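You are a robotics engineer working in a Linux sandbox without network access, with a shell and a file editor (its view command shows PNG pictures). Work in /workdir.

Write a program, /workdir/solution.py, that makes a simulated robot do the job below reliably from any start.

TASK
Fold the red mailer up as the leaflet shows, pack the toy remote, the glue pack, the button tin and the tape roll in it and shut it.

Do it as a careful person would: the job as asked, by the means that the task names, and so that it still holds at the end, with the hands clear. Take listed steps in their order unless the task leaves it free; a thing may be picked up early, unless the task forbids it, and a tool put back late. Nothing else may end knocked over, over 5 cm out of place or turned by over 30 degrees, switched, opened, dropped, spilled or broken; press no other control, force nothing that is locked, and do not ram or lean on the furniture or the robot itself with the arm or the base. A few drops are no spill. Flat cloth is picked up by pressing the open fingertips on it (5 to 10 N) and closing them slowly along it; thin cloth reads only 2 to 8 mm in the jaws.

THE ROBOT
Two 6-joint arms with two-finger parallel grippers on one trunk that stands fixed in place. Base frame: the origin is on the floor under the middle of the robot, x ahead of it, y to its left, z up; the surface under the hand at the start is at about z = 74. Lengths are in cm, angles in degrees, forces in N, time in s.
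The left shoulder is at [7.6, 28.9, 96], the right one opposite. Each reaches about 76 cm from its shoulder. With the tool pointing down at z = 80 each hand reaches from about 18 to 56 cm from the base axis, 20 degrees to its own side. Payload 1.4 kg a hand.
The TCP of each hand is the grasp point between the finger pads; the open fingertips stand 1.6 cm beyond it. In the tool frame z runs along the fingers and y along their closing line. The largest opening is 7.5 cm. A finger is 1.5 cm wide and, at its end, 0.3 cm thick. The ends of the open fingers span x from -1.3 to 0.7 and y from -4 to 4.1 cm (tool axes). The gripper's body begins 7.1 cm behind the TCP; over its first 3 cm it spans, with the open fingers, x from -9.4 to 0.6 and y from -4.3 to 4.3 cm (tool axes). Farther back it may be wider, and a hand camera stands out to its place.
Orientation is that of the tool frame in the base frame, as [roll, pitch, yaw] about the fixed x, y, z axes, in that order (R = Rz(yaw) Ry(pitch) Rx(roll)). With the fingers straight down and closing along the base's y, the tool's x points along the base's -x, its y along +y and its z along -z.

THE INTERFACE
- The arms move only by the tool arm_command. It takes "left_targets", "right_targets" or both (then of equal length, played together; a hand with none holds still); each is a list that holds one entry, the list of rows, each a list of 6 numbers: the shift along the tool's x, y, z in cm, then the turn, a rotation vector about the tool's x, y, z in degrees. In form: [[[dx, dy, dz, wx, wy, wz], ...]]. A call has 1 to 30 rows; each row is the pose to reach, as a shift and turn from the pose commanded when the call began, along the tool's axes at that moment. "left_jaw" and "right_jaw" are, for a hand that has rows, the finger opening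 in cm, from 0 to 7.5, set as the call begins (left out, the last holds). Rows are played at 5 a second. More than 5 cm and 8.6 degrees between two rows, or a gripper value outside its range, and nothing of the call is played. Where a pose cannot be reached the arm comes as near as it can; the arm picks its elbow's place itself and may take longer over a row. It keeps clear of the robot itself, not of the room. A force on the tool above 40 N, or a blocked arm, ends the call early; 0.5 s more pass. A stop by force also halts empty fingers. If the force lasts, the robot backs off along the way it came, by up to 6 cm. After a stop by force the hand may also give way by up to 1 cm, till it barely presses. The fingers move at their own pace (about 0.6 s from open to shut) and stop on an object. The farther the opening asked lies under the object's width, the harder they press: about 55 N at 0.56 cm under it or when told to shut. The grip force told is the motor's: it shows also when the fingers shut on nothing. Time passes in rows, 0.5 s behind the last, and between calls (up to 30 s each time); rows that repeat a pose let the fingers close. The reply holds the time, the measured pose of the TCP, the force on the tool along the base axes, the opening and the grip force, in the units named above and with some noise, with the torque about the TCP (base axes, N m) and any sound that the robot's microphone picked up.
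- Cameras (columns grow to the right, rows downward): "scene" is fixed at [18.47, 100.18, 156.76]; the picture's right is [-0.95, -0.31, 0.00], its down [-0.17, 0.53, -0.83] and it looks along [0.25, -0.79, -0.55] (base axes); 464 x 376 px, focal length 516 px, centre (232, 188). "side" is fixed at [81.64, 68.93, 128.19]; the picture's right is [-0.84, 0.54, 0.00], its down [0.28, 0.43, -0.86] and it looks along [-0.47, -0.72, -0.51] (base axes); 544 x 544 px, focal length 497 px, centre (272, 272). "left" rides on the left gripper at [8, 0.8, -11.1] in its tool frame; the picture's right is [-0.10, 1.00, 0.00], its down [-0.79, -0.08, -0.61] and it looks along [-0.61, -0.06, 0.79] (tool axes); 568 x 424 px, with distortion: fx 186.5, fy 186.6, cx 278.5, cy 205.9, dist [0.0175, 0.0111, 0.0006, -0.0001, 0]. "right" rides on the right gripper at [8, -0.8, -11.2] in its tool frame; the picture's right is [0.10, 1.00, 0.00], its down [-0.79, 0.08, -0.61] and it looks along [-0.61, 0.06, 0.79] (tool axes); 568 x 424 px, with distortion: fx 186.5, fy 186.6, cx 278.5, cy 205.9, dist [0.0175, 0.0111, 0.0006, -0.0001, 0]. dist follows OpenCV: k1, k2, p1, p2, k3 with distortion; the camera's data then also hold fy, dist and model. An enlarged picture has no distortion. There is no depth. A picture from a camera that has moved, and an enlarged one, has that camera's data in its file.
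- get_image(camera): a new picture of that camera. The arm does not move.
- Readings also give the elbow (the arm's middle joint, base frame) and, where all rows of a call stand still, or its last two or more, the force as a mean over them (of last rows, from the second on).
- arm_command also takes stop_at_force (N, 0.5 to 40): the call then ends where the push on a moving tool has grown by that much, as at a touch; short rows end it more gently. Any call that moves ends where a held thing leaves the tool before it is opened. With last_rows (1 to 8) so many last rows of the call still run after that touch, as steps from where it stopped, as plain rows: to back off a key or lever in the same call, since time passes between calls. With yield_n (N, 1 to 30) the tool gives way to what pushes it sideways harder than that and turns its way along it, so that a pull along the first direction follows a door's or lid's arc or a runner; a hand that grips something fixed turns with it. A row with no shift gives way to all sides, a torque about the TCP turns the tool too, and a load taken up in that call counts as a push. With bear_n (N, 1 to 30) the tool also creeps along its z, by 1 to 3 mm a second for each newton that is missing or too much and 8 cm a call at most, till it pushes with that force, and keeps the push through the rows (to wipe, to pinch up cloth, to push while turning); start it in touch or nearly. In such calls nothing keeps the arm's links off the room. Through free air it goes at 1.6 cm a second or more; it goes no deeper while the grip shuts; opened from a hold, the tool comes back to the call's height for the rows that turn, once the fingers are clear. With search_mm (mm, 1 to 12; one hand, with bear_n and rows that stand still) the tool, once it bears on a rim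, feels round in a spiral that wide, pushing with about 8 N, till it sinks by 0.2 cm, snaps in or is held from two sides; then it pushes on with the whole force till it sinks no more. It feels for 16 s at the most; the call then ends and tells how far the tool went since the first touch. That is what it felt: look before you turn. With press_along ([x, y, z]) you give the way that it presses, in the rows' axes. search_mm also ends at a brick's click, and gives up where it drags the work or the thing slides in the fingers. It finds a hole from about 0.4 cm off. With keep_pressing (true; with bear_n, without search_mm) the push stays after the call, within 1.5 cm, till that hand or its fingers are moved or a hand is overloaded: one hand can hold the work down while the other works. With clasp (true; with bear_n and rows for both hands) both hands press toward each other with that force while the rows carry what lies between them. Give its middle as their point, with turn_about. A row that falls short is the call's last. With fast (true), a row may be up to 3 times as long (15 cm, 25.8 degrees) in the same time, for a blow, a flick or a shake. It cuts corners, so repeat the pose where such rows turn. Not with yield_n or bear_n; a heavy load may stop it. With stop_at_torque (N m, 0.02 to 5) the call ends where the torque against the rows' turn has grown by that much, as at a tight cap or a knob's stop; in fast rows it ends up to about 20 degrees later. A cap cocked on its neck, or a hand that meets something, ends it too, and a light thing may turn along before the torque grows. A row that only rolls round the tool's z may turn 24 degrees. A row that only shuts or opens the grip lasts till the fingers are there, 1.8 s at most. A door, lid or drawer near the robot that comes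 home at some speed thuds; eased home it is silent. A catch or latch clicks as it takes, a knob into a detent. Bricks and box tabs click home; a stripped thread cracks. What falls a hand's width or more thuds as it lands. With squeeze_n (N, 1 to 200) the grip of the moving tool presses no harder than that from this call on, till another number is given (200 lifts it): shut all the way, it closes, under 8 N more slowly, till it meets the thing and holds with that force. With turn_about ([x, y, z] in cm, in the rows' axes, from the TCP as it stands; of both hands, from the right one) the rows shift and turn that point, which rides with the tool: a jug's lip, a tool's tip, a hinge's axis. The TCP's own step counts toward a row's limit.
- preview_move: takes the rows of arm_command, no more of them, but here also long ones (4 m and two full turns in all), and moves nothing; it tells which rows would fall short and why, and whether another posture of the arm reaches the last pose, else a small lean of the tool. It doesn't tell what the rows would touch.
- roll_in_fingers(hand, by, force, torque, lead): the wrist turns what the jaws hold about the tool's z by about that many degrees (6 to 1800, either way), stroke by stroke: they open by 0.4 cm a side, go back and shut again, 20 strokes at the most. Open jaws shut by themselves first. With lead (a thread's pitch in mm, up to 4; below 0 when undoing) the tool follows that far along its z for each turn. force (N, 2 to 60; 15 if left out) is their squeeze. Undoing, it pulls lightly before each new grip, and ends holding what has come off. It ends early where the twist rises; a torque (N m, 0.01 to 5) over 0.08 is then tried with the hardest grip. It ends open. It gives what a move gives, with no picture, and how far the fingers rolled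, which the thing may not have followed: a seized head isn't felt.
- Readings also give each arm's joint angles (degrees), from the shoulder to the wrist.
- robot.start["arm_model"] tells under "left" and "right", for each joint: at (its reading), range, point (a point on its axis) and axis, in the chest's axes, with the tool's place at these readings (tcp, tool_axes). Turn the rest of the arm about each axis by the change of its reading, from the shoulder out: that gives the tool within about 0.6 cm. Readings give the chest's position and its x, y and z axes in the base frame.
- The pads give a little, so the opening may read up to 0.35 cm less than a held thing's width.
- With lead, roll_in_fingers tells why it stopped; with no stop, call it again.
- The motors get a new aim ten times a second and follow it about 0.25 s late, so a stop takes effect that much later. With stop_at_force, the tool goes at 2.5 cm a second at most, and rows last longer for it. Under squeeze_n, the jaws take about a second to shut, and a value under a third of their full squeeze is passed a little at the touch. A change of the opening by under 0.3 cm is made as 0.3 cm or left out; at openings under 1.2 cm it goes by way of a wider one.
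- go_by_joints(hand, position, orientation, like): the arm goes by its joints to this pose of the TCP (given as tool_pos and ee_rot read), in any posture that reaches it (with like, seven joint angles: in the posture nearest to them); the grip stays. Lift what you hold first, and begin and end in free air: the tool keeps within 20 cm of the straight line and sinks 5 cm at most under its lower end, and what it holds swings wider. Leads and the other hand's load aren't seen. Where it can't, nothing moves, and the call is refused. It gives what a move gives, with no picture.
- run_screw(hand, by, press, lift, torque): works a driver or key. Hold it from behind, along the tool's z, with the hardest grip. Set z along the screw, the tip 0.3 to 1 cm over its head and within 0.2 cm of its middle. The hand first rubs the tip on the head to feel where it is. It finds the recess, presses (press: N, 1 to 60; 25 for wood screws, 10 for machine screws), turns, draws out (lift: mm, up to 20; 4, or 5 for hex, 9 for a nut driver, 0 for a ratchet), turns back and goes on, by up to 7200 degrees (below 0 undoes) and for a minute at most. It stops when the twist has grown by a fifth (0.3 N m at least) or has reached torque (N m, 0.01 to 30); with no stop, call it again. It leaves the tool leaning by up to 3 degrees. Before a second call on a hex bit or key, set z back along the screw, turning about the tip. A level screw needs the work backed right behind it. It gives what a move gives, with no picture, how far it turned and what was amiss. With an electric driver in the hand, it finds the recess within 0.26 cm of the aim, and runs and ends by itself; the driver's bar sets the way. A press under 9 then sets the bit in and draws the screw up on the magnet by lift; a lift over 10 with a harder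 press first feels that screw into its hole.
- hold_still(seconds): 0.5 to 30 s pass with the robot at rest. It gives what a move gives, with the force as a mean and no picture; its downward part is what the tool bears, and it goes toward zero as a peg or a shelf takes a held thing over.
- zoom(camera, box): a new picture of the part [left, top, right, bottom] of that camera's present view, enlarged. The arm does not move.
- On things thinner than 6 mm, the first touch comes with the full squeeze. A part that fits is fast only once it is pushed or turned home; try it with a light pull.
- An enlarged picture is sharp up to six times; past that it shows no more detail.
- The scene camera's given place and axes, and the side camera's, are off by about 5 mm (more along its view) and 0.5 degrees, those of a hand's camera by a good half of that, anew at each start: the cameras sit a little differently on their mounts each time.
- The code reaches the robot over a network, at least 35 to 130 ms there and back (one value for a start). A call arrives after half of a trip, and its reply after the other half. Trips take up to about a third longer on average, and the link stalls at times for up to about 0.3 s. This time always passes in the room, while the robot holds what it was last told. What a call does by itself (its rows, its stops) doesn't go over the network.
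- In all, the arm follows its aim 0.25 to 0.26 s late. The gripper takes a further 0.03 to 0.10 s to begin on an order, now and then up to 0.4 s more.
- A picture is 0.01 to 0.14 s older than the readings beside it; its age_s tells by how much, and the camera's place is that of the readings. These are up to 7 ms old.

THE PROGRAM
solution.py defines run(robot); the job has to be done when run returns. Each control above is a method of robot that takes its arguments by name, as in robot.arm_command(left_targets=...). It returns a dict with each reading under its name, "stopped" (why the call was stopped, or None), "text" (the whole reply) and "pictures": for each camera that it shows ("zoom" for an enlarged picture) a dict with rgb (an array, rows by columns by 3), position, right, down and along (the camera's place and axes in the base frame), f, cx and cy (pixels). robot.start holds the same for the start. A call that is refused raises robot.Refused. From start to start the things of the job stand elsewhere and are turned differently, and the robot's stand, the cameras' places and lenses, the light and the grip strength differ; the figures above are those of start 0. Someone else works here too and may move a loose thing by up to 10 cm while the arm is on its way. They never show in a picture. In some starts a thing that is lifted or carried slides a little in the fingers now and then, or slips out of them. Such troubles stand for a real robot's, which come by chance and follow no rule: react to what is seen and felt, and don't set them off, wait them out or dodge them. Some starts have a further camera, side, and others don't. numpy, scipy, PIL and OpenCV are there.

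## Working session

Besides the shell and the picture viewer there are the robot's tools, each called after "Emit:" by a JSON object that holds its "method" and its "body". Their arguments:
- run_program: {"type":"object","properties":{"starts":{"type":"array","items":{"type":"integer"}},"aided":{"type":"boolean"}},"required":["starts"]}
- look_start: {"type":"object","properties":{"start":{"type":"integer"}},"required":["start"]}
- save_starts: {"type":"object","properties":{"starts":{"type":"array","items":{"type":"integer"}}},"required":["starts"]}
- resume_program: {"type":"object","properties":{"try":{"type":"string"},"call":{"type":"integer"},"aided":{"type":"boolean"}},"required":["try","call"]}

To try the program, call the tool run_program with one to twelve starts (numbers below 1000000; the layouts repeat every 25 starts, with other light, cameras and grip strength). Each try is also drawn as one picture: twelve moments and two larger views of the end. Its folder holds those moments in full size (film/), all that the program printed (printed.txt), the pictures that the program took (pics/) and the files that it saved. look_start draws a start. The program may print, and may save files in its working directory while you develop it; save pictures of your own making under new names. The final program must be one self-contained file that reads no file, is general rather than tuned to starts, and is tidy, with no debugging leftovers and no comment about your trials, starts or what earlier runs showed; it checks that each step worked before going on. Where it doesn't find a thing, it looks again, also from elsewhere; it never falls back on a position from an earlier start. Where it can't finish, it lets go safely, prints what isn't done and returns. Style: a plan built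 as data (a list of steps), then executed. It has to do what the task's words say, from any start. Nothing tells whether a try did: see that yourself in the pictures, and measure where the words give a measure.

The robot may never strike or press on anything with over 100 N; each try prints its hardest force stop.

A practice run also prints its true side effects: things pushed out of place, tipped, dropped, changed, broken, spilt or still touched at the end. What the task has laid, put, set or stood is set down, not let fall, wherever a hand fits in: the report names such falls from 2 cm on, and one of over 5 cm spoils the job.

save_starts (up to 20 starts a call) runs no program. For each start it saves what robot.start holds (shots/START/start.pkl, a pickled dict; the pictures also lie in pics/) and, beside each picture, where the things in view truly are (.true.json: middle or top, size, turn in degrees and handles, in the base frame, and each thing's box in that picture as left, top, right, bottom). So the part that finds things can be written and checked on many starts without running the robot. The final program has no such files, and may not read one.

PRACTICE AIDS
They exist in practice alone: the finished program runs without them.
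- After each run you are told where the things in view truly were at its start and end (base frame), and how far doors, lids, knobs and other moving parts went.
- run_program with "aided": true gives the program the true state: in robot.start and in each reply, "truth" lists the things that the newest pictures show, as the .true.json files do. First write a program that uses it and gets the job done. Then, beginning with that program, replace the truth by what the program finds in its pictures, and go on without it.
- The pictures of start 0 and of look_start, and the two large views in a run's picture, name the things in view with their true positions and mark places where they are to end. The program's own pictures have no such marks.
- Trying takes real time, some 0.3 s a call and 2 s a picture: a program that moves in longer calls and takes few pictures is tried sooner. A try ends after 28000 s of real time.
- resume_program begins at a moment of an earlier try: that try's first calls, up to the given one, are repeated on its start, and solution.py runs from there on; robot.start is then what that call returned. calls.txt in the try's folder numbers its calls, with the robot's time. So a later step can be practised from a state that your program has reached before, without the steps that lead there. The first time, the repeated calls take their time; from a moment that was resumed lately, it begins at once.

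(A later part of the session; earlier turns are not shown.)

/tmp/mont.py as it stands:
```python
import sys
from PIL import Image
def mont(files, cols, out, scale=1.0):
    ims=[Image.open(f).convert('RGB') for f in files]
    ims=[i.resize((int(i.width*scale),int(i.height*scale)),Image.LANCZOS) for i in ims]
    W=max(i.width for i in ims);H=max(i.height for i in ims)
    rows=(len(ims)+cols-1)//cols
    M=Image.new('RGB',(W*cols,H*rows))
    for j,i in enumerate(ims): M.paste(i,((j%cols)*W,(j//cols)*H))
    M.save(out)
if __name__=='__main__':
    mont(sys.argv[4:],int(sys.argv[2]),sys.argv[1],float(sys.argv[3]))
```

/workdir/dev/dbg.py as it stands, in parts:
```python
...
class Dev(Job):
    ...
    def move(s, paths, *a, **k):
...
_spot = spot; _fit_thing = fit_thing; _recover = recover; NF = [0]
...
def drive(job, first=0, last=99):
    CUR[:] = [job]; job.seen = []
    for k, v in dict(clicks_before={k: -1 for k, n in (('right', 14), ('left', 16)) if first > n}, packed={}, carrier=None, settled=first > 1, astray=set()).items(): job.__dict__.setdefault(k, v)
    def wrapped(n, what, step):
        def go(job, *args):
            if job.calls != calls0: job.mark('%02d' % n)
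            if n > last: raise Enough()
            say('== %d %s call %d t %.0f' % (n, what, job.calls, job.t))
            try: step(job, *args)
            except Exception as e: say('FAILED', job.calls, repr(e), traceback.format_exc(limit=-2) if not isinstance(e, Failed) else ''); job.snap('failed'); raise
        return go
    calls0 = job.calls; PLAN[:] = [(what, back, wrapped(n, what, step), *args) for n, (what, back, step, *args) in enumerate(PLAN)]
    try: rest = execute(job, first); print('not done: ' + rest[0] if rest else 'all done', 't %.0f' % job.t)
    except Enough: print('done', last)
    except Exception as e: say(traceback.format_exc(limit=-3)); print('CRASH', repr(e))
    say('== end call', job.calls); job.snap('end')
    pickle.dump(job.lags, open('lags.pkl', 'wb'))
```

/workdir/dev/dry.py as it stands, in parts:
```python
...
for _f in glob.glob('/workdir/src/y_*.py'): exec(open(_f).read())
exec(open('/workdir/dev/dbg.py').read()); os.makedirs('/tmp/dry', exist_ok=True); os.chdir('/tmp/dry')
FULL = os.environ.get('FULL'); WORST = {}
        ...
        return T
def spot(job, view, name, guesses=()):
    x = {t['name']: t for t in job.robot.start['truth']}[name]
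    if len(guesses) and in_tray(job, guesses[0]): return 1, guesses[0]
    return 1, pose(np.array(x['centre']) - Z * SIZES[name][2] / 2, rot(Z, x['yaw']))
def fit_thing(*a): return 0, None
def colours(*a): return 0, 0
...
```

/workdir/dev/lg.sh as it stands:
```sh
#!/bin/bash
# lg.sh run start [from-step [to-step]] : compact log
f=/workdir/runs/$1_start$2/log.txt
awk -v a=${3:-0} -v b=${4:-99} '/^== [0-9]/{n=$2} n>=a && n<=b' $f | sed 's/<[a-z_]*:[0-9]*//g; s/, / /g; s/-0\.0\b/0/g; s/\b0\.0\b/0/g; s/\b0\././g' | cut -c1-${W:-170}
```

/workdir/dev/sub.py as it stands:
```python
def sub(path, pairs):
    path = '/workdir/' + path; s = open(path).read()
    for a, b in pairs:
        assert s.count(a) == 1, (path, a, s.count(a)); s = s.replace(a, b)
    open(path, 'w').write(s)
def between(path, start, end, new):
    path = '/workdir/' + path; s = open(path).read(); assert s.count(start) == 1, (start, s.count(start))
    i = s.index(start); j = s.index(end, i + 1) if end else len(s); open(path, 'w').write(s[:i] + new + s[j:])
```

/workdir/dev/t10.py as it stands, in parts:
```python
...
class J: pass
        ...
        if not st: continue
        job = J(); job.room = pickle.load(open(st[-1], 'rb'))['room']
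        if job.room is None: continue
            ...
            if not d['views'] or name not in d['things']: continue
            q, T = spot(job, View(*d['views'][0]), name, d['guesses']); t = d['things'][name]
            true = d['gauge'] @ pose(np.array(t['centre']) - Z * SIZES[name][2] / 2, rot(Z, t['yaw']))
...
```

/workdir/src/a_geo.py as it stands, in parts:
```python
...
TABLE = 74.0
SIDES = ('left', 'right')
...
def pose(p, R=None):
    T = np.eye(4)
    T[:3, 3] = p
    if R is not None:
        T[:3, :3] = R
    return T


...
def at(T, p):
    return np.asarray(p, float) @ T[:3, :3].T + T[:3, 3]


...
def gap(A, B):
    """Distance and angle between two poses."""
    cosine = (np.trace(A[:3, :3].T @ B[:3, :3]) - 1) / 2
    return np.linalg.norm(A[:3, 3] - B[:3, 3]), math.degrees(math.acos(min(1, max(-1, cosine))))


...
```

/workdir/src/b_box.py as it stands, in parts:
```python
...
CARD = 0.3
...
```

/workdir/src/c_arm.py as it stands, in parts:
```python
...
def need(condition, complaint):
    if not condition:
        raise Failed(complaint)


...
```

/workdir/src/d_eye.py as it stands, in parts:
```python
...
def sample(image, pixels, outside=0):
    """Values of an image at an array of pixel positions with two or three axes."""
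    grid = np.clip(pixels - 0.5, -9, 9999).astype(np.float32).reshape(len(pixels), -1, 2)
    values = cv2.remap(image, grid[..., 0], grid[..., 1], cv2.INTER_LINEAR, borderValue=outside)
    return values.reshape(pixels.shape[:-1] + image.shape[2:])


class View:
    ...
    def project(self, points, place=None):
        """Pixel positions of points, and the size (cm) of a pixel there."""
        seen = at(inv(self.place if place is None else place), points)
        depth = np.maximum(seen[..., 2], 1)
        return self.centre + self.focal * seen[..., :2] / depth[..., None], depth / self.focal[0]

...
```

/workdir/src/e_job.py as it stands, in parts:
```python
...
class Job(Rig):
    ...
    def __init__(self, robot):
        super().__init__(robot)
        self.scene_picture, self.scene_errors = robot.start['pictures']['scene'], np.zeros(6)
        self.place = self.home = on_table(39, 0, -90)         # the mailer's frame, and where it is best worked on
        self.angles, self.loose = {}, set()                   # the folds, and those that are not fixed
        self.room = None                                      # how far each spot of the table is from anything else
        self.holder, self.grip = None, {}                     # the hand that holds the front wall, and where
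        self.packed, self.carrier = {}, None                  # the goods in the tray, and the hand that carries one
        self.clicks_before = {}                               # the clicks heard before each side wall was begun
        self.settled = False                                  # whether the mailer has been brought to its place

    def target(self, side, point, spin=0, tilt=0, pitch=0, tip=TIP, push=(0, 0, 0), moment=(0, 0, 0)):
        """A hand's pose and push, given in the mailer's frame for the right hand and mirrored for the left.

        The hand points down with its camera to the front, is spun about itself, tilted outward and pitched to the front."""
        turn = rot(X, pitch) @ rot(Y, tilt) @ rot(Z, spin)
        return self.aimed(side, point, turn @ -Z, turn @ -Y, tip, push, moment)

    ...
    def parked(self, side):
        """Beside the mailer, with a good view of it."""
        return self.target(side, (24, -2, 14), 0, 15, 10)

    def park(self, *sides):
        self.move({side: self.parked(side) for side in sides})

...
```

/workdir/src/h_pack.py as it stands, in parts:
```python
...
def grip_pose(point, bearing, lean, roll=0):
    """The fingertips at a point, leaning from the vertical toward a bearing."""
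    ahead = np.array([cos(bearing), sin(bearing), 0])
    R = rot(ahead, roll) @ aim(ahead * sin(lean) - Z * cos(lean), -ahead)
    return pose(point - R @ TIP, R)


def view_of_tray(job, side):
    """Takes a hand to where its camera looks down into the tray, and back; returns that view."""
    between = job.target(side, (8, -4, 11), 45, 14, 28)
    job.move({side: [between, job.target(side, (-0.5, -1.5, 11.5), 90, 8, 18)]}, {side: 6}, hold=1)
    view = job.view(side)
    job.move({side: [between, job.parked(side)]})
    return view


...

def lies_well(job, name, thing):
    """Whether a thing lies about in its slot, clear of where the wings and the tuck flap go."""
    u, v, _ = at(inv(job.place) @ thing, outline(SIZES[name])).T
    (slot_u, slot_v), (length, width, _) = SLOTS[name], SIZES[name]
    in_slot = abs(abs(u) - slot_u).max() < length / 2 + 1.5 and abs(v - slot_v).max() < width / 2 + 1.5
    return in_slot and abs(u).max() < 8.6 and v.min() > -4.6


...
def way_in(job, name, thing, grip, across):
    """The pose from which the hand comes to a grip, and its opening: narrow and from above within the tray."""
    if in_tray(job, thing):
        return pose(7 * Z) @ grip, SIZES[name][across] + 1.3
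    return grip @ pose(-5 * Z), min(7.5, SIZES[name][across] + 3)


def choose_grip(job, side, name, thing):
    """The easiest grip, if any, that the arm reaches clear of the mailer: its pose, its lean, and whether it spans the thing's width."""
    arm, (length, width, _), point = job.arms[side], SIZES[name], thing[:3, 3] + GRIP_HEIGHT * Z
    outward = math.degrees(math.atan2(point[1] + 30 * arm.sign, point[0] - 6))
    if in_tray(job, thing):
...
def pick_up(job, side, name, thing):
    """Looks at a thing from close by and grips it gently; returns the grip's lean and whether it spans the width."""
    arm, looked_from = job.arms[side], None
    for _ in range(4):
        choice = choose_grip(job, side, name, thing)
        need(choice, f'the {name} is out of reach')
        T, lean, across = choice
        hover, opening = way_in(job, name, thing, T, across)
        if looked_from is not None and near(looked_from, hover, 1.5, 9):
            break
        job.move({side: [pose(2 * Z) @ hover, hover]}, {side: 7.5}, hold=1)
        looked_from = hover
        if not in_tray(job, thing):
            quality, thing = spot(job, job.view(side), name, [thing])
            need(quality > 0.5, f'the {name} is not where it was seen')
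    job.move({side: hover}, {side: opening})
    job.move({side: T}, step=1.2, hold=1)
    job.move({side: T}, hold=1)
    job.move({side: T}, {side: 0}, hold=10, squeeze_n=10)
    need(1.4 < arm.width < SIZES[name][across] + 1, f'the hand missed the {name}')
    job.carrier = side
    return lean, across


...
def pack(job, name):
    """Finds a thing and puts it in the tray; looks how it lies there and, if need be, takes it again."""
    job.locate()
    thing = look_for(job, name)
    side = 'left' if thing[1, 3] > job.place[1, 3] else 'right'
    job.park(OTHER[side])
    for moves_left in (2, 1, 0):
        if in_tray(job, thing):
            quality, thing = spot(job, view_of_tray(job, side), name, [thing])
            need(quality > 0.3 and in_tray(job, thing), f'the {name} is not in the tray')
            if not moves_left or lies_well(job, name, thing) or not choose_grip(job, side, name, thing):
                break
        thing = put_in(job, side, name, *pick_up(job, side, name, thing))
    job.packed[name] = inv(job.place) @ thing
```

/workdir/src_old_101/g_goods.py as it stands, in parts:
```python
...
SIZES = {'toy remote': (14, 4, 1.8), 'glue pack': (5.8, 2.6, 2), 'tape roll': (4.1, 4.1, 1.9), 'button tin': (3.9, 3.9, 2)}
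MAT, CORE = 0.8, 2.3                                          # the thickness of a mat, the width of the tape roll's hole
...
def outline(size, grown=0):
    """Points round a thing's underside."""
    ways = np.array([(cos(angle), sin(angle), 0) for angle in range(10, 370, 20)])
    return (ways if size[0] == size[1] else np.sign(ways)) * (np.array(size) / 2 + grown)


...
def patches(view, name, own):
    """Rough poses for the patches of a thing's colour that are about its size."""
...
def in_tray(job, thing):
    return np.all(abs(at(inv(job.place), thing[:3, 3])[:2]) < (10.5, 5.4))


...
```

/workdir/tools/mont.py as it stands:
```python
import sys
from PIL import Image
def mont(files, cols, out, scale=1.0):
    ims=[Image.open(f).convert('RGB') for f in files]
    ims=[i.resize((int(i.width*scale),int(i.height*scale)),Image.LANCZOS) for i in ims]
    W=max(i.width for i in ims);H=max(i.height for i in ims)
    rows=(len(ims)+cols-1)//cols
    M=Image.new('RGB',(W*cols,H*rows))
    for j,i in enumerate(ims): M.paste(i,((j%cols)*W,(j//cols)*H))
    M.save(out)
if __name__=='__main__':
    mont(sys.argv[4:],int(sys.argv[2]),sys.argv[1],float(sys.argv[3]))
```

```bash
cd /workdir; python3 - <<'E'
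exec(open('/workdir/dev/sub.py').read())
between('src/g_goods.py', "def spot(", None, '''def credit(job, quality, thing):
    """How far a fit is believed: less on the bare table, and where a closer look has shown nothing."""
    bare = thing[2, 3] < TABLE + CARD / 2
    refuted = any(gap(thing, place)[0] < 6 for place in job.refuted)
    return quality * (0.75 if bare else 1) * (0.7 if refuted else 1)


def spot(job, view, name, guess=None):
    """The likeliest fit of a thing that lies on a mat, on the table or in the tray."""
    own, border, mat = colours(job, view, name)

    def fit(rough):
        thing = fit_thing(view, name, rough, own, border)[1]
        on_mat = sample(mat, view.project(at(thing, outline(SIZES[name], 1.3)))[0]).mean() > 0.25
        ray = at(thing, SIZES[name][2] / 2 * Z) - view.place[:3, 3]
        drop = TABLE + (CARD if in_tray(job, thing) else MAT * on_mat) - thing[2, 3]
        return fit_thing(view, name, pose(ray * drop / ray[2]) @ thing, own, border)

    fits = list(map(fit, patches(view, name, own)))
    if guess is None:
        return max(fits, key=lambda found: credit(job, *found), default=(0, np.eye(4)))
    return max(fits + [fit(guess)], key=lambda found: found[0] - 0.012 * gap(found[1], guess)[0])
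''')
between('src/h_pack.py', "def view_of_tray(", "def lies_well(", '''def before_tray(job, side):
    """The pose by which a hand passes the lid's wing on its way to the tray."""
    return job.target(side, (8, -4, 11), 45, 14, 28)


def view_of_tray(job, side):
    """Takes a hand to where its camera looks down into the tray, and back; returns that view."""
    job.move({side: [before_tray(job, side), job.target(side, (-0.5, -1.5, 11.5), 90, 8, 18)]}, {side: 6}, hold=1)
    view = job.view(side)
    job.move({side: [before_tray(job, side), job.parked(side)]})
    return view


def lookouts(job):
    """Takes the hands from one lookout over the table to the next; gives the views at each."""
    for x, y, z, bearing, lean in ((42, 30, 18, 0, 10), (54, 46, 16, 5, 22), (59, 28, 15, -5, 30), (36, 46, 18, 25, 10)):
        job.move({side: grip_pose((x, -arm.sign * y, TABLE + z), -arm.sign * bearing, lean) for side, arm in job.arms.items()},
                 dict.fromkeys(SIDES, 0), hold=1)
        yield list(map(job.view, SIDES))
    job.park(*SIDES)
    yield list(map(job.view, SIDES))
    for side in SIDES:
        yield [view_of_tray(job, side)]


def look_for(job, name):
    fits = []
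    for views in lookouts(job):
        fits += [spot(job, view, name) for view in views]
        best = max(fits, key=lambda fit: credit(job, *fit))
        if credit(job, *best) > 0.68:
            break
    need(best[0] > 0.4, f'the {name} is not seen')
    return best[1]


''')
sub('src/h_pack.py', [("""        job.move({side: [pose(2 * Z) @ hover, hover]}, {side: 7.5}, hold=1)
        looked_from = hover
        if not in_tray(job, thing):
            quality, thing = spot(job, job.view(side), name, [thing])
            need(quality > 0.5, f'the {name} is not where it was seen')
""", """        if in_tray(job, thing):
            job.move({side: [before_tray(job, side), pose(2 * Z - 3 * job.place[:3, 1]) @ hover]}, {side: opening})
            break
        job.move({side: [pose(2 * Z) @ hover, hover]}, {side: 7.5}, hold=1)
        looked_from, (quality, seen) = hover, spot(job, job.view(side), name, thing)
        job.refuted += [thing] * int(quality <= 0.5)
        need(quality > 0.5, f'the {name} is not where it was seen')
        thing = seen
"""), ("view_of_tray(job, side), name, [thing])", "view_of_tray(job, side), name, thing)"),
("abs(u).max() < 8.6", "abs(u).max() < 8.7"), ("< length / 2 + 1.5 and", "< length / 2 + 1.7 and")])
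sub('src/e_job.py', [("""        self.clicks_before = {} """, """        self.refuted = []                                     # the places where a thing was thought to be and was not
        self.clicks_before = {} """)])
sub('dev/dbg.py', [("""def spot(job, view, name, guesses=()):
    q, T = _spot(job, view, name, guesses); keep""", """def spot(job, view, name, guess=None):
    guesses = [] if guess is None else [guess]
    q, T = _spot(job, view, name, guess); keep"""), ("packed={}, carrier", "packed={}, refuted=[], carrier")])
sub('dev/t10.py', [("job = J(); job.room", "job = J(); job.refuted = []; job.room"), ("name, d['guesses']); t =", "name, *d['guesses']); q = q if len(d['guesses']) else credit(job, q, T); t =")])
E
time python3 dev/t10.py 101; cat dev/dry.py | head -40
```

```text
101_start19/g432l.pkl toy remote 1 q 0.75 e 2.1
101_start23/g402r.pkl glue pack 1 q 0.66 e 1.2
101_start24/g583r.pkl glue pack 1 q 0.62 e 1.1
101_start24/g586r.pkl glue pack 1 q 0.69 e 1.1
101_start7/g494l.pkl tape roll 0 q 0.50 e 40.6
101_start7/g500r.pkl tape roll 0 q 0.51 e 90.2
101_start7/g504r.pkl tape roll 1 q 0.62 e 88.4
101_start7/g507r.pkl tape roll 1 q 0.37 e 87.5
101_start7/g527l.pkl tape roll 0 q 0.48 e 40.7
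101_start7/g533r.pkl tape roll 0 q 0.55 e 90.0
101_start7/g537r.pkl tape roll 1 q 0.61 e 88.4
101_start7/g540r.pkl tape roll 1 q 0.34 e 87.3
101_start7/g560l.pkl tape roll 0 q 0.51 e 40.6
101_start7/g566r.pkl tape roll 0 q 0.53 e 89.9
101_start7/g570r.pkl tape roll 1 q 0.65 e 88.3
101_start7/g573r.pkl tape roll 1 q 0.42 e 88.0
101_start7/g599r.pkl tape roll 0 q 0.52 e 90.0
101_start7/g603r.pkl tape roll 1 q 0.63 e 88.4
101_start7/g606r.pkl tape roll 1 q 0.32 e 87.1
101_start8/g381l.pkl toy remote 0 q 0.49 e 6.3
('toy remote', False) 16 [0.75 0.81 0.86]
('toy remote', True) 12 [0.83 0.83 0.84]
('glue pack', False) 16 [0.62 0.65 0.69]
('glue pack', True) 11 [0.86 0.95 0.96]
('button tin', False) 12 [0.9  0.93 0.96]
('button tin', True) 11 [0.74 0.76 0.81]
('tape roll', False) 18 [0.32 0.36 0.99]
('tape roll', True) 10 [0.81 0.83 0.84]
"""dry.py layout x y yaw [first last]: plays the plan on a fake robot, reports reach and clearance trouble"""
exec(open('/workdir/dev/base.py').read()); exec(open('/workdir/dev/model.py').read())
for _f in glob.glob('/workdir/src/y_*.py'): exec(open(_f).read())
exec(open('/workdir/dev/dbg.py').read()); os.makedirs('/tmp/dry', exist_ok=True); os.chdir('/tmp/dry')
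FULL = os.environ.get('FULL'); WORST = {}
def note(kind, value, more=''):
    key = (kind, STEP[0], sys._getframe(1).f_locals.get('who', ''))
    if value < WORST.get(key, (99,))[0]: WORST[key] = (value, more)
STEP = [0]
class Fake:
    class Refused(Exception): pass
    def __init__(s, n):
        s.start = shot(n); s.K = {k: Linkage(s.start, k) for k in SIDES}
        s.T = {k: read_pose(s.start, k) for k in s.K}; s.jaw = {k: 7.5 for k in s.K}; s.held = 0.25
    def reply(s):
        r = dict(stopped=None, text='t: 0 click', t=0, pictures={}, truth=[])
        for k in s.K:
            q = s.K[k].inverse(s.T[k])[0]
            if s.job: a = s.job.arms[k]; q = a.planned
            F = s.K[k].forward(q)[0]; r[k + '_tool_pos'] = F[:3, 3]; r[k + '_ee_rot'] = Rotation.from_matrix(F[:3, :3]).as_euler('xyz', degrees=True)
            r[k + '_joint angles'] = np.insert(q, 2, 0); r[k + '_gripper_width'] = s.jaw[k] or s.held
        return r
    def arm_command(s, **kw):
        who = caller().replace('arm_command:1<', '')
        s.held = {10: 2.6 if PLAN[STEP[0]][2] is pack else 3.7, 200: 0.85, 2: 0.85, 15: 0.7}.get(kw.get('squeeze_n'), s.held); T0 = dict(s.T); N = max(len(kw[k + '_targets'][0]) for k in s.K if k + '_targets' in kw)
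        for i in range(N):
            for k in s.K:
                if k + '_targets' in kw: s.T[k] = T0[k] @ nudge(kw[k + '_targets'][0][i]); s.jaw[k] = kw.get(k + '_jaw', s.jaw[k])
            if i % 3 == 0 or i == N - 1:
                S = {k: parts(s.K[k], s.T[k], s.jaw[k])[0] for k in s.K}; LK = ('motor', 'j4', 'fore', 'upper')
                if FULL:
                    C = {k: [np.vstack([P[::1 if l else 3] for n, P in S[k].items() if (n in LK) == l]) for l in (False, True)] for k in S}
                    for l1 in (0, 1):
                        tree = cKDTree(C['left'][l1])
                        for l2 in (0, 1):
                            d = tree.query(C['right'][l2], distance_upper_bound=6)[0].min() - (0, 0.7, 1.7)[l1 + l2]
                            if d < 2.5: note('ARMS', d, ('hands', 'hand-link', 'links')[l1 + l2])
                for k in S:
                    P = np.vstack([S[k][n] for n in S[k] if n not in ('upper', 'fore')])
                    d = min(np.maximum(P[:, 0] - 16.5, P[:, 2] - 85.8).min(), np.maximum(np.hypot(S[k]['cam'][:, 0] - 6, abs(S[k]['cam'][:, 1]) - 30) - 5.5, S[k]['cam'][:, 2] - 100).min())
real	0m28.879s
user	0m24.480s
sys	0m2.701s
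```

```bash
cd /workdir; for s in 21 22; do echo "--- $s"; W=210 dev/lg.sh 101 $s 15 16 | grep -v let_go | head -42; done
```

```text
--- 21
== 15 let go of the back wall call 331 t 407
  [333 hold_wall:4] front=88 back=86 RT=87 RI=92 d(0 -.1 0) |r e[.1 -.3 -.3] w3.00
  [335 hold_wall:5] front=88 back=86 RT=87 RI=92 d(0 -.1 0) |r e[0 0 -.1] w3.00
  [337 hold_wall:6] front=83 back=86 LBE=90 RT=87 RI=93 d(-.1 -.2 -1) |r e[-.1 -.2 0] w0.27
  [339 hold_wall:9] front=90 back=86 LBE=90 RT=87 RI=93 d(-.1 -.2 -1) |r e[0 -.2 0] w0.27 F[.4 -.2 -11.6]
  [341 leave_back:5] front=90 back=86 LBE=90 RT=87 RI=93 d(-.1 -.2 -1) |l e[.1 -.1 -.1] w0.21
  [342 leave_back_ear:2]  |l e[-.1 .1 -.2] w3.00
  <345 locate leave_back:7 t=422> (38.9 .6 -90) ag .93 front=90 back=86 LBE=90 RT=87 RI=93 d(.3 -.1 -0) | err front-5
== 16 roll the left side wall in call 346 t 424
  [348 hold_wall:9] front=90 back=86 LBE=90 RT=87 RI=93 d(.3 -.1 -0) |r e[.1 -.2 0] w0.25 F[-2.0 -.1 -13.7]
  [350 roll_strip:8] front=90 back=86 LBE=90 RT=87 RI=93 d(.3 -.1 -0) |l e[-.3 -.1 .1] w0.00 |r e[.1 -.2 0] w0.25 F[-1.9 -.1 -13.7]
  [352 roll_strip:10] front=90 back=86 LFE=89 LBE=90 LO=89 LI=4 RT=87 RI=93 d(.3 0 -0) |l e[.5 .1 .1] w0.00 F[.8 -.5 .3] |r e[.1 -.2 -.1] w0.25 F[-2.3 -.2 -13.0]
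  [354 roll_strip:12] front=90 back=86 LFE=90 LBE=90 LO=90 LT=12 LI=9 RT=87 RI=93 d(.3 0 -0) |l e[-.4 .1 .1] w2.98 F[2.6 0 -1.0]
  [357 roll_strip:13] front=90 back=86 LFE=90 LBE=90 LO=90 LT=99 LI=44 RT=87 RI=93 d(.3 0 -0) |l e[.5 -.5 -.2] w3.00 F[-1.3 .2 -3.2]
  [359 roll_strip:20] front=90 back=86 LFE=90 LBE=90 LO=90 LT=99 LI=60 RT=87 RI=93 d(.3 0 -0) |l e[.2 -.3 -.1] w3.00 F[-1.7 .9 -3.6]
  [361 stroke_side:6] front=89 back=86 LFE=90 LO=90 LT=74 LI=106 RT=87 RI=93 d(.2 0 -0) |l e[0 -.2 -.5] w0.86 |r e[.1 -.2 -.1] w0.27 F[-.8 -.1 -13.0]
  [363 stroke_side:9] front=89 back=86 LFE=90 LO=90 LT=74 LI=106 RT=87 RI=93 d(.2 0 -0) |l e[.3 -.1 -.2] w0.86 F[-1.0 -.3 -13.7]
  !! call 364 stroke_side:10 stopped in row 2 (left hand): the force on the tool passed its limit at 40 N (the readings are from after the stop); the commanded pose is now the measured one
  [365 stroke_side:10] front=89 back=86 LFE=90 LO=90 LT=79 LI=101 RT=87 RI=93 d(.2 0 -0) |l e[0 0 0] w1.84
FAILED 365 Failed('an arm was stopped') 
== recover call 366
  <383 locate recover:12 t=476> (38.9 .6 -90) ag .75 front=90 back=86 LFE=90 LO=90 LT=80 LI=99 RT=87 RI=93 d(0 -.1 -0) | err front+6 lid-2 tuck+2
== recovered call 383
== 16 roll the left side wall in call 384 t 478
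  [386 hold_wall:4] front=90 back=86 LFE=90 LO=90 LT=80 LI=99 RT=87 RI=93 d(0 -.1 -0) |r e[-.1 -.1 0] w3.06
  [388 hold_wall:5] front=90 back=86 LFE=90 LO=90 LT=80 LI=99 RT=87 RI=93 d(0 -.1 -0) |r e[.1 -.1 0] w3.06
  [390 hold_wall:6] front=91 back=86 LFE=90 LO=90 LT=80 LI=99 RT=87 RI=93 d(-.3 .6 -0) |r e[-.2 .3 .1] w0.27
  [392 hold_wall:9] front=91 back=86 LFE=90 LO=90 LT=80 LI=99 RT=87 RI=93 d(0 .3 1) up0.3/4 |r e[-.2 .1 0] w0.27 F[.3 -.7 -10.8]
  <395 tell_apart {'LFE': (90 90) 'LBE': (90 90) 'LO': (90 90) 'LT': (82 80) 'LI': (98 99)}
  <398 locate close_side:10 t=487> (39.4 .5 -89) ag .52 front=91 back=86 RT=87 RI=93 d(-.1 -.1 0) up0.3/4 | err back+4 front+2
  !! call 399 close_side:14 heard: click click
  [400 close_side:14] front=90 back=86 RT=87 RI=93 d(-.1 -.1 0) up0.2/3 |l e[-.1 -.2 -.2] w2.94
  [402 stroke_side:6] front=91 back=86 LO=90 LT=81 LI=100 RT=87 RI=93 d(-.1 -.1 0) up0.2/3 |l e[0 -.1 -.1] w0.86 |r e[-.1 -.2 0] w0.27 F[.4 -.1 -11.3]
  [404 stroke_side:9] front=91 back=86 LO=90 LT=81 LI=100 RT=87 RI=93 d(-.1 -.1 0) up0.2/3 |l e[.2 0 .1] w0.86 F[-.2 .8 -16.1]
  [406 stroke_side:10] front=89 back=86 LO=90 LT=82 LI=98 RT=87 RI=93 d(-.2 -.2 0) |l e[-.2 -1.4 -.5] w0.97
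  [408 stroke_side:15] front=89 back=86 LO=90 LT=82 LI=97 RT=87 RI=93 d(-.2 -.3 1) |l e[0 .1 0] w2.96
  [409 close_side:17]  |l e[0 .2 .1] w2.96
  [410 close_side:23]  |l e[-.1 .1 -.1] w2.96
  <413 locate close_side:26 t=506> (39.1 .8 -88) ag .91 front=89 back=90 RT=87 RI=93 d(.2 0 0) | err front+4
--- 22
== 15 let go of the back wall call 327 t 381
  [329 hold_wall:4] front=88 back=87 LBE=92 RT=86 RI=94 d(-.1 -.1 0) |r e[-.1 -.1 -.1] w3.01
  [331 hold_wall:5] front=88 back=87 LBE=92 RT=86 RI=94 d(-.1 -.1 0) |r e[.1 0 -.1] w3.01
  [333 hold_wall:6] front=88 back=87 LBE=92 RT=86 RI=94 d(-.1 -.1 0) |r e[0 0 -.1] w0.26
  [335 hold_wall:9] front=89 back=87 LBE=92 RT=86 RI=94 d(-.1 -.1 0) |r e[0 .1 0] w0.26 F[.4 -.4 -11.5]
  [337 leave_back:5] front=89 back=87 LBE=91 RT=86 RI=94 d(0 0 0) |l e[-.1 0 0] w0.21
  [338 leave_back_ear:2]  |l e[-.2 .2 0] w3.01
  <341 locate leave_back:7 t=394> (39.0 .4 -90) ag .90 front=89 back=87 LBE=91 RT=86 RI=94 d(.2 0 -0) | err front+3
== 16 roll the left side wall in call 342 t 395
  [344 hold_wall:9] front=89 back=87 LBE=91 RT=86 RI=94 d(.2 0 -0) |r e[0 -.1 0] w0.26 F[.2 -.3 -11.7]
  [346 roll_strip:8] front=89 back=87 LBE=91 RT=86 RI=94 d(.2 0 -0) |l e[-.5 .1 0] w0.00 |r e[0 -.1 0] w0.26 F[.3 -.3 -11.5]
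  [348 roll_strip:10] front=90 back=87 LFE=89 LBE=91 LO=87 LT=10 LI=4 RT=86 RI=94 d(.2 0 -0) |l e[.4 .1 .1] w0.00 F[.9 -.5 .4] |r e[-.1 -.1 0] w0.26 F[-1.2 -.3 -12.6]
  [350 roll_strip:12] front=90 back=87 LFE=90 LBE=91 LO=90 LT=17 LI=9 RT=86 RI=94 d(.2 0 -0) |l e[-.4 0 .1] w2.98 F[2.7 .2 -1.2]
  [353 roll_strip:13] front=90 back=87 LFE=90 LBE=90 LO=90 LT=99 LI=44 RT=86 RI=94 d(.2 0 -0) |l e[.4 -.4 -.3] w3.01 F[-1.2 -.3 -2.3]
  [355 roll_strip:20] front=90 back=87 LFE=90 LBE=90 LO=90 LT=99 LI=60 RT=86 RI=94 d(.2 0 -0) |l e[.1 -.3 -.2] w3.01 F[-1.8 .6 -3.1]
  [357 stroke_side:6] front=89 back=87 LFE=90 LO=90 LT=74 LI=106 RT=86 RI=94 d(.1 0 -0) |l e[0 -.2 -.6] w0.85 |r e[-.1 -.1 0] w0.26 F[-.4 -.3 -13.1]
  [359 stroke_side:9] front=89 back=87 LFE=90 LO=90 LT=74 LI=106 RT=86 RI=94 d(.1 0 -0) |l e[.2 -.1 -.3] w0.83 F[-1.1 -.2 -13.5]
  !! call 360 stroke_side:10 stopped in row 2 (left hand): the force on the tool passed its limit at 40 N (the readings are from after the stop); the commanded pose is now the measured one
  [361 stroke_side:10] front=89 back=87 LFE=90 LO=90 LT=79 LI=100 RT=86 RI=94 d(.1 0 -0) |l e[0 0 0] w1.84
FAILED 361 Failed('an arm was stopped') 
== recover call 362
  <379 locate recover:12 t=446> (38.8 .4 -90) ag .76 front=89 back=87 LFE=90 LO=90 LT=80 LI=99 RT=86 RI=94 d(0 -.2 -0) | err front+6 lid-2
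== recovered call 379
== 16 roll the left side wall in call 380 t 448
  [382 hold_wall:4] front=89 back=87 LFE=90 LO=90 LT=80 LI=99 RT=86 RI=94 d(0 -.2 -0) |r e[0 -.1 -.1] w3.06
  [384 hold_wall:5] front=89 back=87 LFE=90 LO=90 LT=80 LI=99 RT=86 RI=94 d(0 -.2 -0) |r e[0 -.1 -.2] w3.06
  [386 hold_wall:6] front=91 back=87 LFE=90 LO=90 LT=80 LI=99 RT=86 RI=94 d(-.2 .5 -0) up0.2/2 |r e[-.2 .4 .3] w0.26
  !! call 387 hold_wall:9 heard: click click
  [388 hold_wall:9] front=91 back=89 LFE=90 LO=90 LT=80 LI=99 RT=86 RI=94 d(0 .4 -0) up0.2/3 |r e[-.1 .3 -.2] w0.26 F[.5 -1.1 -9.7]
  <391 locate close_side:26 t=456> (39.3 .2 -90) ag .58 front=91 back=89 RT=86 RI=94 d(-.1 0 -0) up0.2/3 | err back+3
```

```bash
cd /workdir; ls runs/101_start21 | grep -v -E '^(s[0-9]|v[0-9]|g[0-9]|state)'; grep -i -h "hardest\|stops so far" runs/101_start*/printed.txt runs/101_start*/calls.txt 2>/dev/null | head; grep -h "force on the tool passed" runs/09[5-9]_*/log.txt runs/10*/log.txt | awk '{print $4}' | sort | uniq -c; for r in runs/099_* runs/100_* runs/101_*; do grep -H FAILED $r/log.txt | sed 's/runs.//; s/.log.txt:FAILED//' | cut -c1-110; done
```

```text
cal.pkl
calls.txt
film
film.png
lags.pkl
log.txt
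pics
printed.txt
solution.py
      2 stroke_side:10<close_side:16
      1 wait:1<shut_lid:9
099_start12 615 Failed('the lid slipped out of the pinch') 
100_start1 239 Failed('the back ear springs back too far') 
100_start4 377 Failed('the toy remote slipped out of the fingers') 
100_start4 483 Failed('the button tin does not lie in its place') 
100_start4 671 Failed('the lid does not go all the way down') 
100_start4 705 Failed('the lid does not go all the way down') 
100_start4 739 Failed('the lid does not go all the way down') 
100_start4 773 Failed('the lid does not go all the way down') 
100_start7 453 Failed('the button tin does not lie in its place') 
100_start7 483 Failed('the button tin is out of reach') 
100_start7 516 Failed('the button tin is out of reach') 
100_start7 546 Failed('the button tin is out of reach') 
101_start19 163 Failed('the back ear springs back too far') 
101_start19 443 Failed('the hand missed the toy remote') 
101_start19 497 Failed('an arm was stopped') 
101_start21 365 Failed('an arm was stopped') 
101_start22 361 Failed('an arm was stopped') 
101_start24 140 Failed('the ear stays flat') 
101_start7 507 Failed('the tape roll is not where it was seen') 
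101_start7 540 Failed('the tape roll is not where it was seen') 
101_start7 573 Failed('the tape roll is not where it was seen') 
101_start7 606 Failed('the tape roll is not where it was seen') 
```

```bash
cd /workdir; W=200 dev/lg.sh 101 24 2 2 | grep -v let_go | head -70; W=200 dev/lg.sh 101 19 6 6 | grep -v let_go | head -16;  W=200 dev/lg.sh 101 19 10 10 | grep -v let_go | head -16
```

```text
== 2 lift the right front ear call 51 t 68
  [52 lift_ear:15]  |r e[.1 0 .1] w4.54
  [54 pin_floor:2]  d(0 -.2 -1) |l e[-.1 -.8 -.4] w0.00
  [56 pin_floor:3]  d(0 -.2 -1) |l e[.3 -.2 .4] w0.00 F[-.5 1.1 -20.9]
  <59 locate lift_ear:18 t=74> (38.7 -2.0 -91) ag .80  d(0 -.1 -1) | err
  [61 lift_ear:19]  d(0 -.1 -1) |r e[0 -.1 -.1] w4.54
  [63 lift_ear:20]  d(0 -.1 -1) |r e[-.3 .1 .2] w4.58 F[-4.5 0 -2.9] |l e[.3 -.2 .3] w0.00 F[1.6 .8 -21.1]
  [65 lift_ear:22]  d(0 -.1 -1) |r e[-1.9 .3 .6] w4.54 F[-.1 .2 -.6]
  <68 measure right front ear 5 true -0>
  [70 lift_ear:24]  d(0 -.1 -1) |r e[.1 0 0] w4.54 |l e[.3 -.1 .4] w0.00 F[-.2 .6 -21.4]
  <73 locate lift_ear:18 t=86> (38.8 -2.1 -91) ag .83  d(0 -.1 -1) | err
  [75 lift_ear:19]  d(0 -.1 -1) |r e[0 -.3 -.1] w4.54
  [77 lift_ear:20]  d(0 -.1 -1) |r e[-.3 .2 .2] w4.56 F[-3.9 -.1 -2.7] |l e[.3 -.3 .4] w0.00 F[1.4 1.2 -21.0]
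  [79 lift_ear:22]  d(0 -.1 -1) |r e[-1.7 .3 .4] w4.54 F[.4 .1 .1]
  <82 measure right front ear 6 true -0>
  [84 lift_ear:24]  d(0 -.1 -1) |r e[.2 0 0] w4.54 |l e[.2 -.2 .4] w0.00 F[-.1 1.0 -21.1]
  <87 locate lift_ear:18 t=97> (38.8 -2.1 -91) ag .83  d(0 -.1 -1) | err
  [89 lift_ear:19]  d(0 -.1 -1) |r e[.3 -.1 0] w4.54
  [91 lift_ear:20]  d(0 -.1 -1) |r e[-.3 .1 .2] w4.58 F[-5.2 -.1 -2.3] |l e[.3 -.3 .3] w0.00 F[1.8 1.1 -21.1]
  [93 lift_ear:22]  d(0 -.1 -1) |r e[-2.0 .5 .6] w4.54 F[-.5 0 -.9]
  <96 measure right front ear 5 true -0>
  [98 lift_ear:24]  d(0 -.1 -1) |r e[0 0 0] w4.54 |l e[.2 -.1 .4] w0.00 F[-.1 .8 -21.5]
  <101 locate lift_ear:18 t=109> (38.8 -2.1 -91) ag .84  d(0 -.2 -1) | err
  [103 lift_ear:19]  d(0 -.2 -1) |r e[0 -.1 0] w4.54
  [105 lift_ear:20]  d(0 -.2 -1) |r e[-.3 .1 .1] w4.56 F[-3.1 .1 -2.0] |l e[.2 -.2 .3] w0.00 F[1.2 .3 -22.8]
  [107 lift_ear:22]  d(0 -.2 -1) |r e[-1.3 .4 .4] w4.54 F[-.6 -.3 -.6]
  <110 measure right front ear 5 true 0>
  [112 lift_ear:24]  d(0 -.2 -1) |r e[0 0 0] w4.54 |l e[.2 -.2 .4] w0.00 F[-.3 .4 -22.9]
  <115 locate lift_ear:18 t=120> (38.8 -2.1 -91) ag .81  d(0 -.1 -1) | err
  [117 lift_ear:19]  d(0 -.1 -1) |r e[.1 -.1 0] w4.54
  [119 lift_ear:20]  d(0 -.1 -1) |r e[-.3 .1 .2] w4.58 F[-5.1 .1 -1.6] |l e[.3 -.2 .3] w0.00 F[2.4 .6 -22.1]
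  [121 lift_ear:22]  d(0 -.1 -1) |r e[-2.2 .5 .6] w4.54 F[-.1 .1 -.4]
  <124 measure right front ear 5 true -0>
  [126 lift_ear:24]  d(0 -.1 -1) |r e[.1 0 .1] w4.54 |l e[.2 -.1 .4] w0.00 F[0 .2 -22.8]
  <129 locate lift_ear:18 t=131> (38.8 -2.1 -91) ag .83  d(0 -.1 -1) | err
  [131 lift_ear:19]  d(0 -.1 -1) |r e[.1 -.4 -.1] w4.54
  [133 lift_ear:20]  d(0 -.1 -1) |r e[-.3 0 .2] w4.56 F[-4.1 .1 -1.3] |l e[.2 -.2 .3] w0.00 F[1.9 .4 -22.2]
  [135 lift_ear:22]  d(0 -.1 -1) |r e[-1.9 .4 .5] w4.54 F[.2 .1 -.1]
  <138 measure right front ear 4 true 0>
  [140 lift_ear:24]  d(0 -.1 -1) |r e[0 0 -.1] w4.54 |l e[.2 -.1 .4] w0.00 F[-.1 .3 -22.7]
FAILED 140 Failed('the ear stays flat') 
== recover call 141
  <156 locate recover:12 t=161> (38.7 -1.8 -91) ag .96  d(0 -.1 -0) | err
== recovered call 156
== 2 lift the right front ear call 157 t 162
  [158 lift_ear:15]  |r e[-.1 0 -.1] w4.54
  [160 pin_floor:2]  d(0 -.1 -0) |l e[0 -.3 0] w0.00
  [162 pin_floor:3]  d(0 -.1 -0) |l e[.1 .1 .4] w0.00 F[.2 -.1 -22.0]
  <165 locate lift_ear:18 t=170> (38.7 -1.8 -91) ag .81  d(0 -.1 -0) | err
  [167 lift_ear:19]  d(0 -.1 -0) |r e[.2 -.2 -.1] w4.54
  [169 lift_ear:20]  d(0 -.1 -0) |r e[-.3 .2 .2] w4.56 F[-4.6 -.1 -2.6] |l e[.3 -.1 .3] w0.00 F[2.0 .3 -21.6]
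  [171 lift_ear:22]  d(0 -.1 -0) |r e[-1.9 .3 .6] w4.54 F[.1 .2 -.3]
  <174 measure right front ear 6 true 0>
  [176 lift_ear:24]  d(0 -.1 -0) |r e[0 0 -.1] w4.54 |l e[.2 0 .4] w0.00 F[.3 .1 -21.9]
  <179 locate lift_ear:18 t=181> (38.8 -1.8 -91) ag .82  d(0 -.1 -0) | err
  [181 lift_ear:19]  d(0 -.1 -0) |r e[.2 -.6 -.2] w4.54
  [183 lift_ear:20]  d(0 -.1 -0) |r e[-.3 .2 .2] w4.56 F[-4.0 -.1 -2.3] |l e[.2 -.2 .3] w0.00 F[1.9 .8 -21.4]
  [185 lift_ear:22]  d(0 -.1 -0) |r e[-1.5 .5 .3] w4.54 F[.4 0 1.3]
  <188 measure right front ear 8 true 2>
  [190 lift_ear:24]  d(0 -.1 -0) |r e[.2 .1 0] w4.54 |l e[.1 0 .4] w0.00 F[.6 .3 -21.7]
  <193 locate lift_ear:18 t=193> (38.7 -1.9 -91) ag .82  d(0 -.1 -0) | err
  [195 lift_ear:19]  d(0 -.1 -0) |r e[.1 -.1 -.1] w4.54
  [197 lift_ear:20]  d(0 -.1 -0) |r e[-.3 .2 .2] w4.56 F[-4.6 0 -2.0] |l e[.2 -.2 .3] w0.00 F[2.7 .5 -21.9]
  [199 lift_ear:22] RFE=36 d(0 -.1 -0) |r e[-.6 .3 0] w4.56 F[-2.7 0 .5]
  <202 measure right front ear 42 true 36>
  [204 lift_ear:24] RFE=15 d(0 -.1 -0) |r e[.1 0 0] w4.54 |l e[.1 0 .4] w0.00 F[.5 .2 -22.2]
== 6 fold the left back ear in call 144 t 180
  [146 hold_wall:9] front=89 RFE=-4 d(0 -.2 -0) |r e[0 0 .2] w0.24 F[-.9 .3 -9.4]
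  [148 fold_back_ear:10] front=80 RFE=-4 d(.6 -.2 -0) up1.9/4 |l e[0 .1 0] w0.00 |r e[.4 -.3 -.4] w0.24
  [150 fold_back_ear:12] front=81 RFE=-4 d(1.0 -.3 -1) up1.8/4 |l e[-.3 .2 -.2] w0.00 F[.4 -.7 1.4]
  [152 fold_back_ear:13] front=93 RFE=-4 d(.7 -.4 -1) |r e[.4 -.5 .2] w0.24 F[-1.9 .5 -12.1]
  [154 fold_back_ear:14] front=93 RFE=-4 d(.7 -.4 -1) |l e[.4 -.2 -.8] w0.00 F[-.2 0 .6]
  [156 fold_back_ear:15] front=93 RFE=-4 d(.7 -.4 -1) |l e[.8 -.1 .3] w0.00 F[-.5 0 1.9]
  [157 fold_back_ear:16]  |l e[0 0 0] w0.00
  <160 locate fold_back_ear:18 t=199> (37.8 -.8 -94) ag .78 front=93 RFE=-4 d(0 -.1 0) | err
  <163 measure left back ear 1 true 0>
FAILED 163 Failed('the back ear springs back too far') 
== recover call 164
  <176 locate recover:12 t=215> (37.8 -.8 -94) ag .85 front=86 RFE=-4 d(-.1 -.1 0) | err
== recovered call 176
== 6 fold the left back ear in call 177 t 216
  [179 hold_wall:4] front=86 RFE=-4 d(-.1 -.1 0) |r e[0 -.1 0] w3.04
== 10 fold the right back ear in call 259 t 308
  [261 hold_wall:9] front=88 d(-.1 0 0) |l e[.2 0 -.1] w0.24 F[-1.8 -.3 -5.1]
  [263 fold_back_ear:10] front=79 d(-.6 -.2 0) up2.3/5 |r e[0 -.1 -.2] w0.00 |l e[-.1 -.3 -.2] w0.24
  [265 fold_back_ear:12] front=80 d(-.8 -.2 0) up2.2/5 |r e[.2 0 -.2] w0.00 F[-1.2 .1 -1.0]
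  [267 fold_back_ear:13] front=92 RBE=11 d(-.7 -.4 1) |l e[-.4 -.3 .1] w0.24 F[.8 -.1 -10.1]
  [269 fold_back_ear:14] front=92 RBE=156 d(-.7 -.4 1) |r e[-.5 .1 0] w0.00 F[-.4 0 -2.7]
  [271 fold_back_ear:15] front=92 RBE=84 d(-.7 -.4 1) |r e[-.8 .1 .4] w0.00 F[.4 -.1 .8]
  [272 fold_back_ear:16]  |r e[0 .1 -.1] w0.00
  <275 locate fold_back_ear:18 t=327> (38.6 .6 -91) ag .93 front=93 d(-.1 -.2 0) | err
  <278 measure right back ear 88 true 84>
```

```bash
cd /workdir; for r in runs/09[4-9]_* runs/100_* runs/101_*; do n=$(grep -c "measure right front ear" $r/log.txt); [ $n -gt 0 ] && echo -n "$(basename $r | sed 's/_start/:/')=$n "; done; echo; for r in runs/101_start{8,10,12,17,20,21,22}; do grep -h "lift_ear:20\|lift_ear:22" $r/log.txt | head -4 | sed 's/<[a-z_]*:[0-9]*//g; s/, / /g' | cut -c1-100; done; ls runs/101_start24/s06[13]* runs/101_start24/s065*; python3 tools/mont.py /tmp/o.png 3 1 runs/101_start24/s06[135]* runs/101_start24/s19[579]*
```

```text
098:11=1 098:12=1 098:13=1 098:14=1 098:15=1 098:9=1 099:12=1 099:13=1 099:14=1 099:16=1 099:17=1 099:18=1 100:0=2 100:1=1 100:2=1 100:3=3 100:5=1 100:6=1 101:12=1 101:17=1 101:19=1 101:20=1 101:21=1 101:22=1 101:24=9 101:8=1 
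  [63 lift_ear:20]  d(0.1 0.1 0) |r e[-0.0 0.2 0.1] w4.59 F[-5.1 -0.1 -2.6] |l e[0.1 0.0 0.4] w0.00 
  [65 lift_ear:22] RFE=29 d(0.1 0.1 0) |r e[0.1 0.3 -0.0] w4.59 F[-4.5 -0.3 -1.0]
  [69 lift_ear:20]  d(-0.1 -0.1 -0) |r e[-0.2 0.2 0.1] w4.58 F[-4.5 -0.0 -2.2] |l e[0.4 0.0 0.5] w0.
  [71 lift_ear:22] RFE=27 d(-0.1 -0.1 -0) |r e[-0.1 0.3 -0.1] w4.57 F[-3.9 -0.6 -0.0]
  [64 lift_ear:20]  d(0.0 -0.1 -0) |r e[-0.2 0.3 0.1] w4.56 F[-4.1 -0.1 -0.7] |l e[0.3 -0.1 0.3] w0.
  [66 lift_ear:22] RFE=28 d(0.0 -0.1 -0) |r e[-0.1 0.4 -0.1] w4.53 F[-3.7 -0.5 -0.2]
  [63 lift_ear:20]  d(0.1 -0.0 -0) |r e[-0.2 0.2 0.1] w4.59 F[-4.3 -0.0 -1.1] |l e[0.3 -0.0 0.3] w0.
  [65 lift_ear:22] RFE=29 d(0.1 -0.0 -0) |r e[-0.2 0.3 0.1] w4.59 F[-3.5 -0.3 0.1]
  [63 lift_ear:20]  d(0.1 0.0 -0) |r e[-0.2 -0.0 0.1] w4.58 F[-3.7 0.4 -0.5] |l e[0.3 -0.1 0.4] w0.0
  [65 lift_ear:22] RFE=29 d(0.1 0.0 -0) |r e[-0.1 0.1 0.0] w4.58 F[-3.5 -0.0 -0.4]
  [64 lift_ear:20]  d(0.1 -0.1 -0) |r e[-0.2 0.3 0.1] w4.51 F[-4.5 -0.2 -1.5] |l e[0.1 -0.1 0.5] w0.
  [66 lift_ear:22] RFE=30 d(0.1 -0.1 -0) |r e[-0.1 0.4 0.1] w4.50 F[-3.8 -0.5 -0.3]
runs/101_start24/s061_lift_ear_19.jpg
runs/101_start24/s063_lift_ear_20.jpg
runs/101_start24/s065_lift_ear_22.jpg
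```

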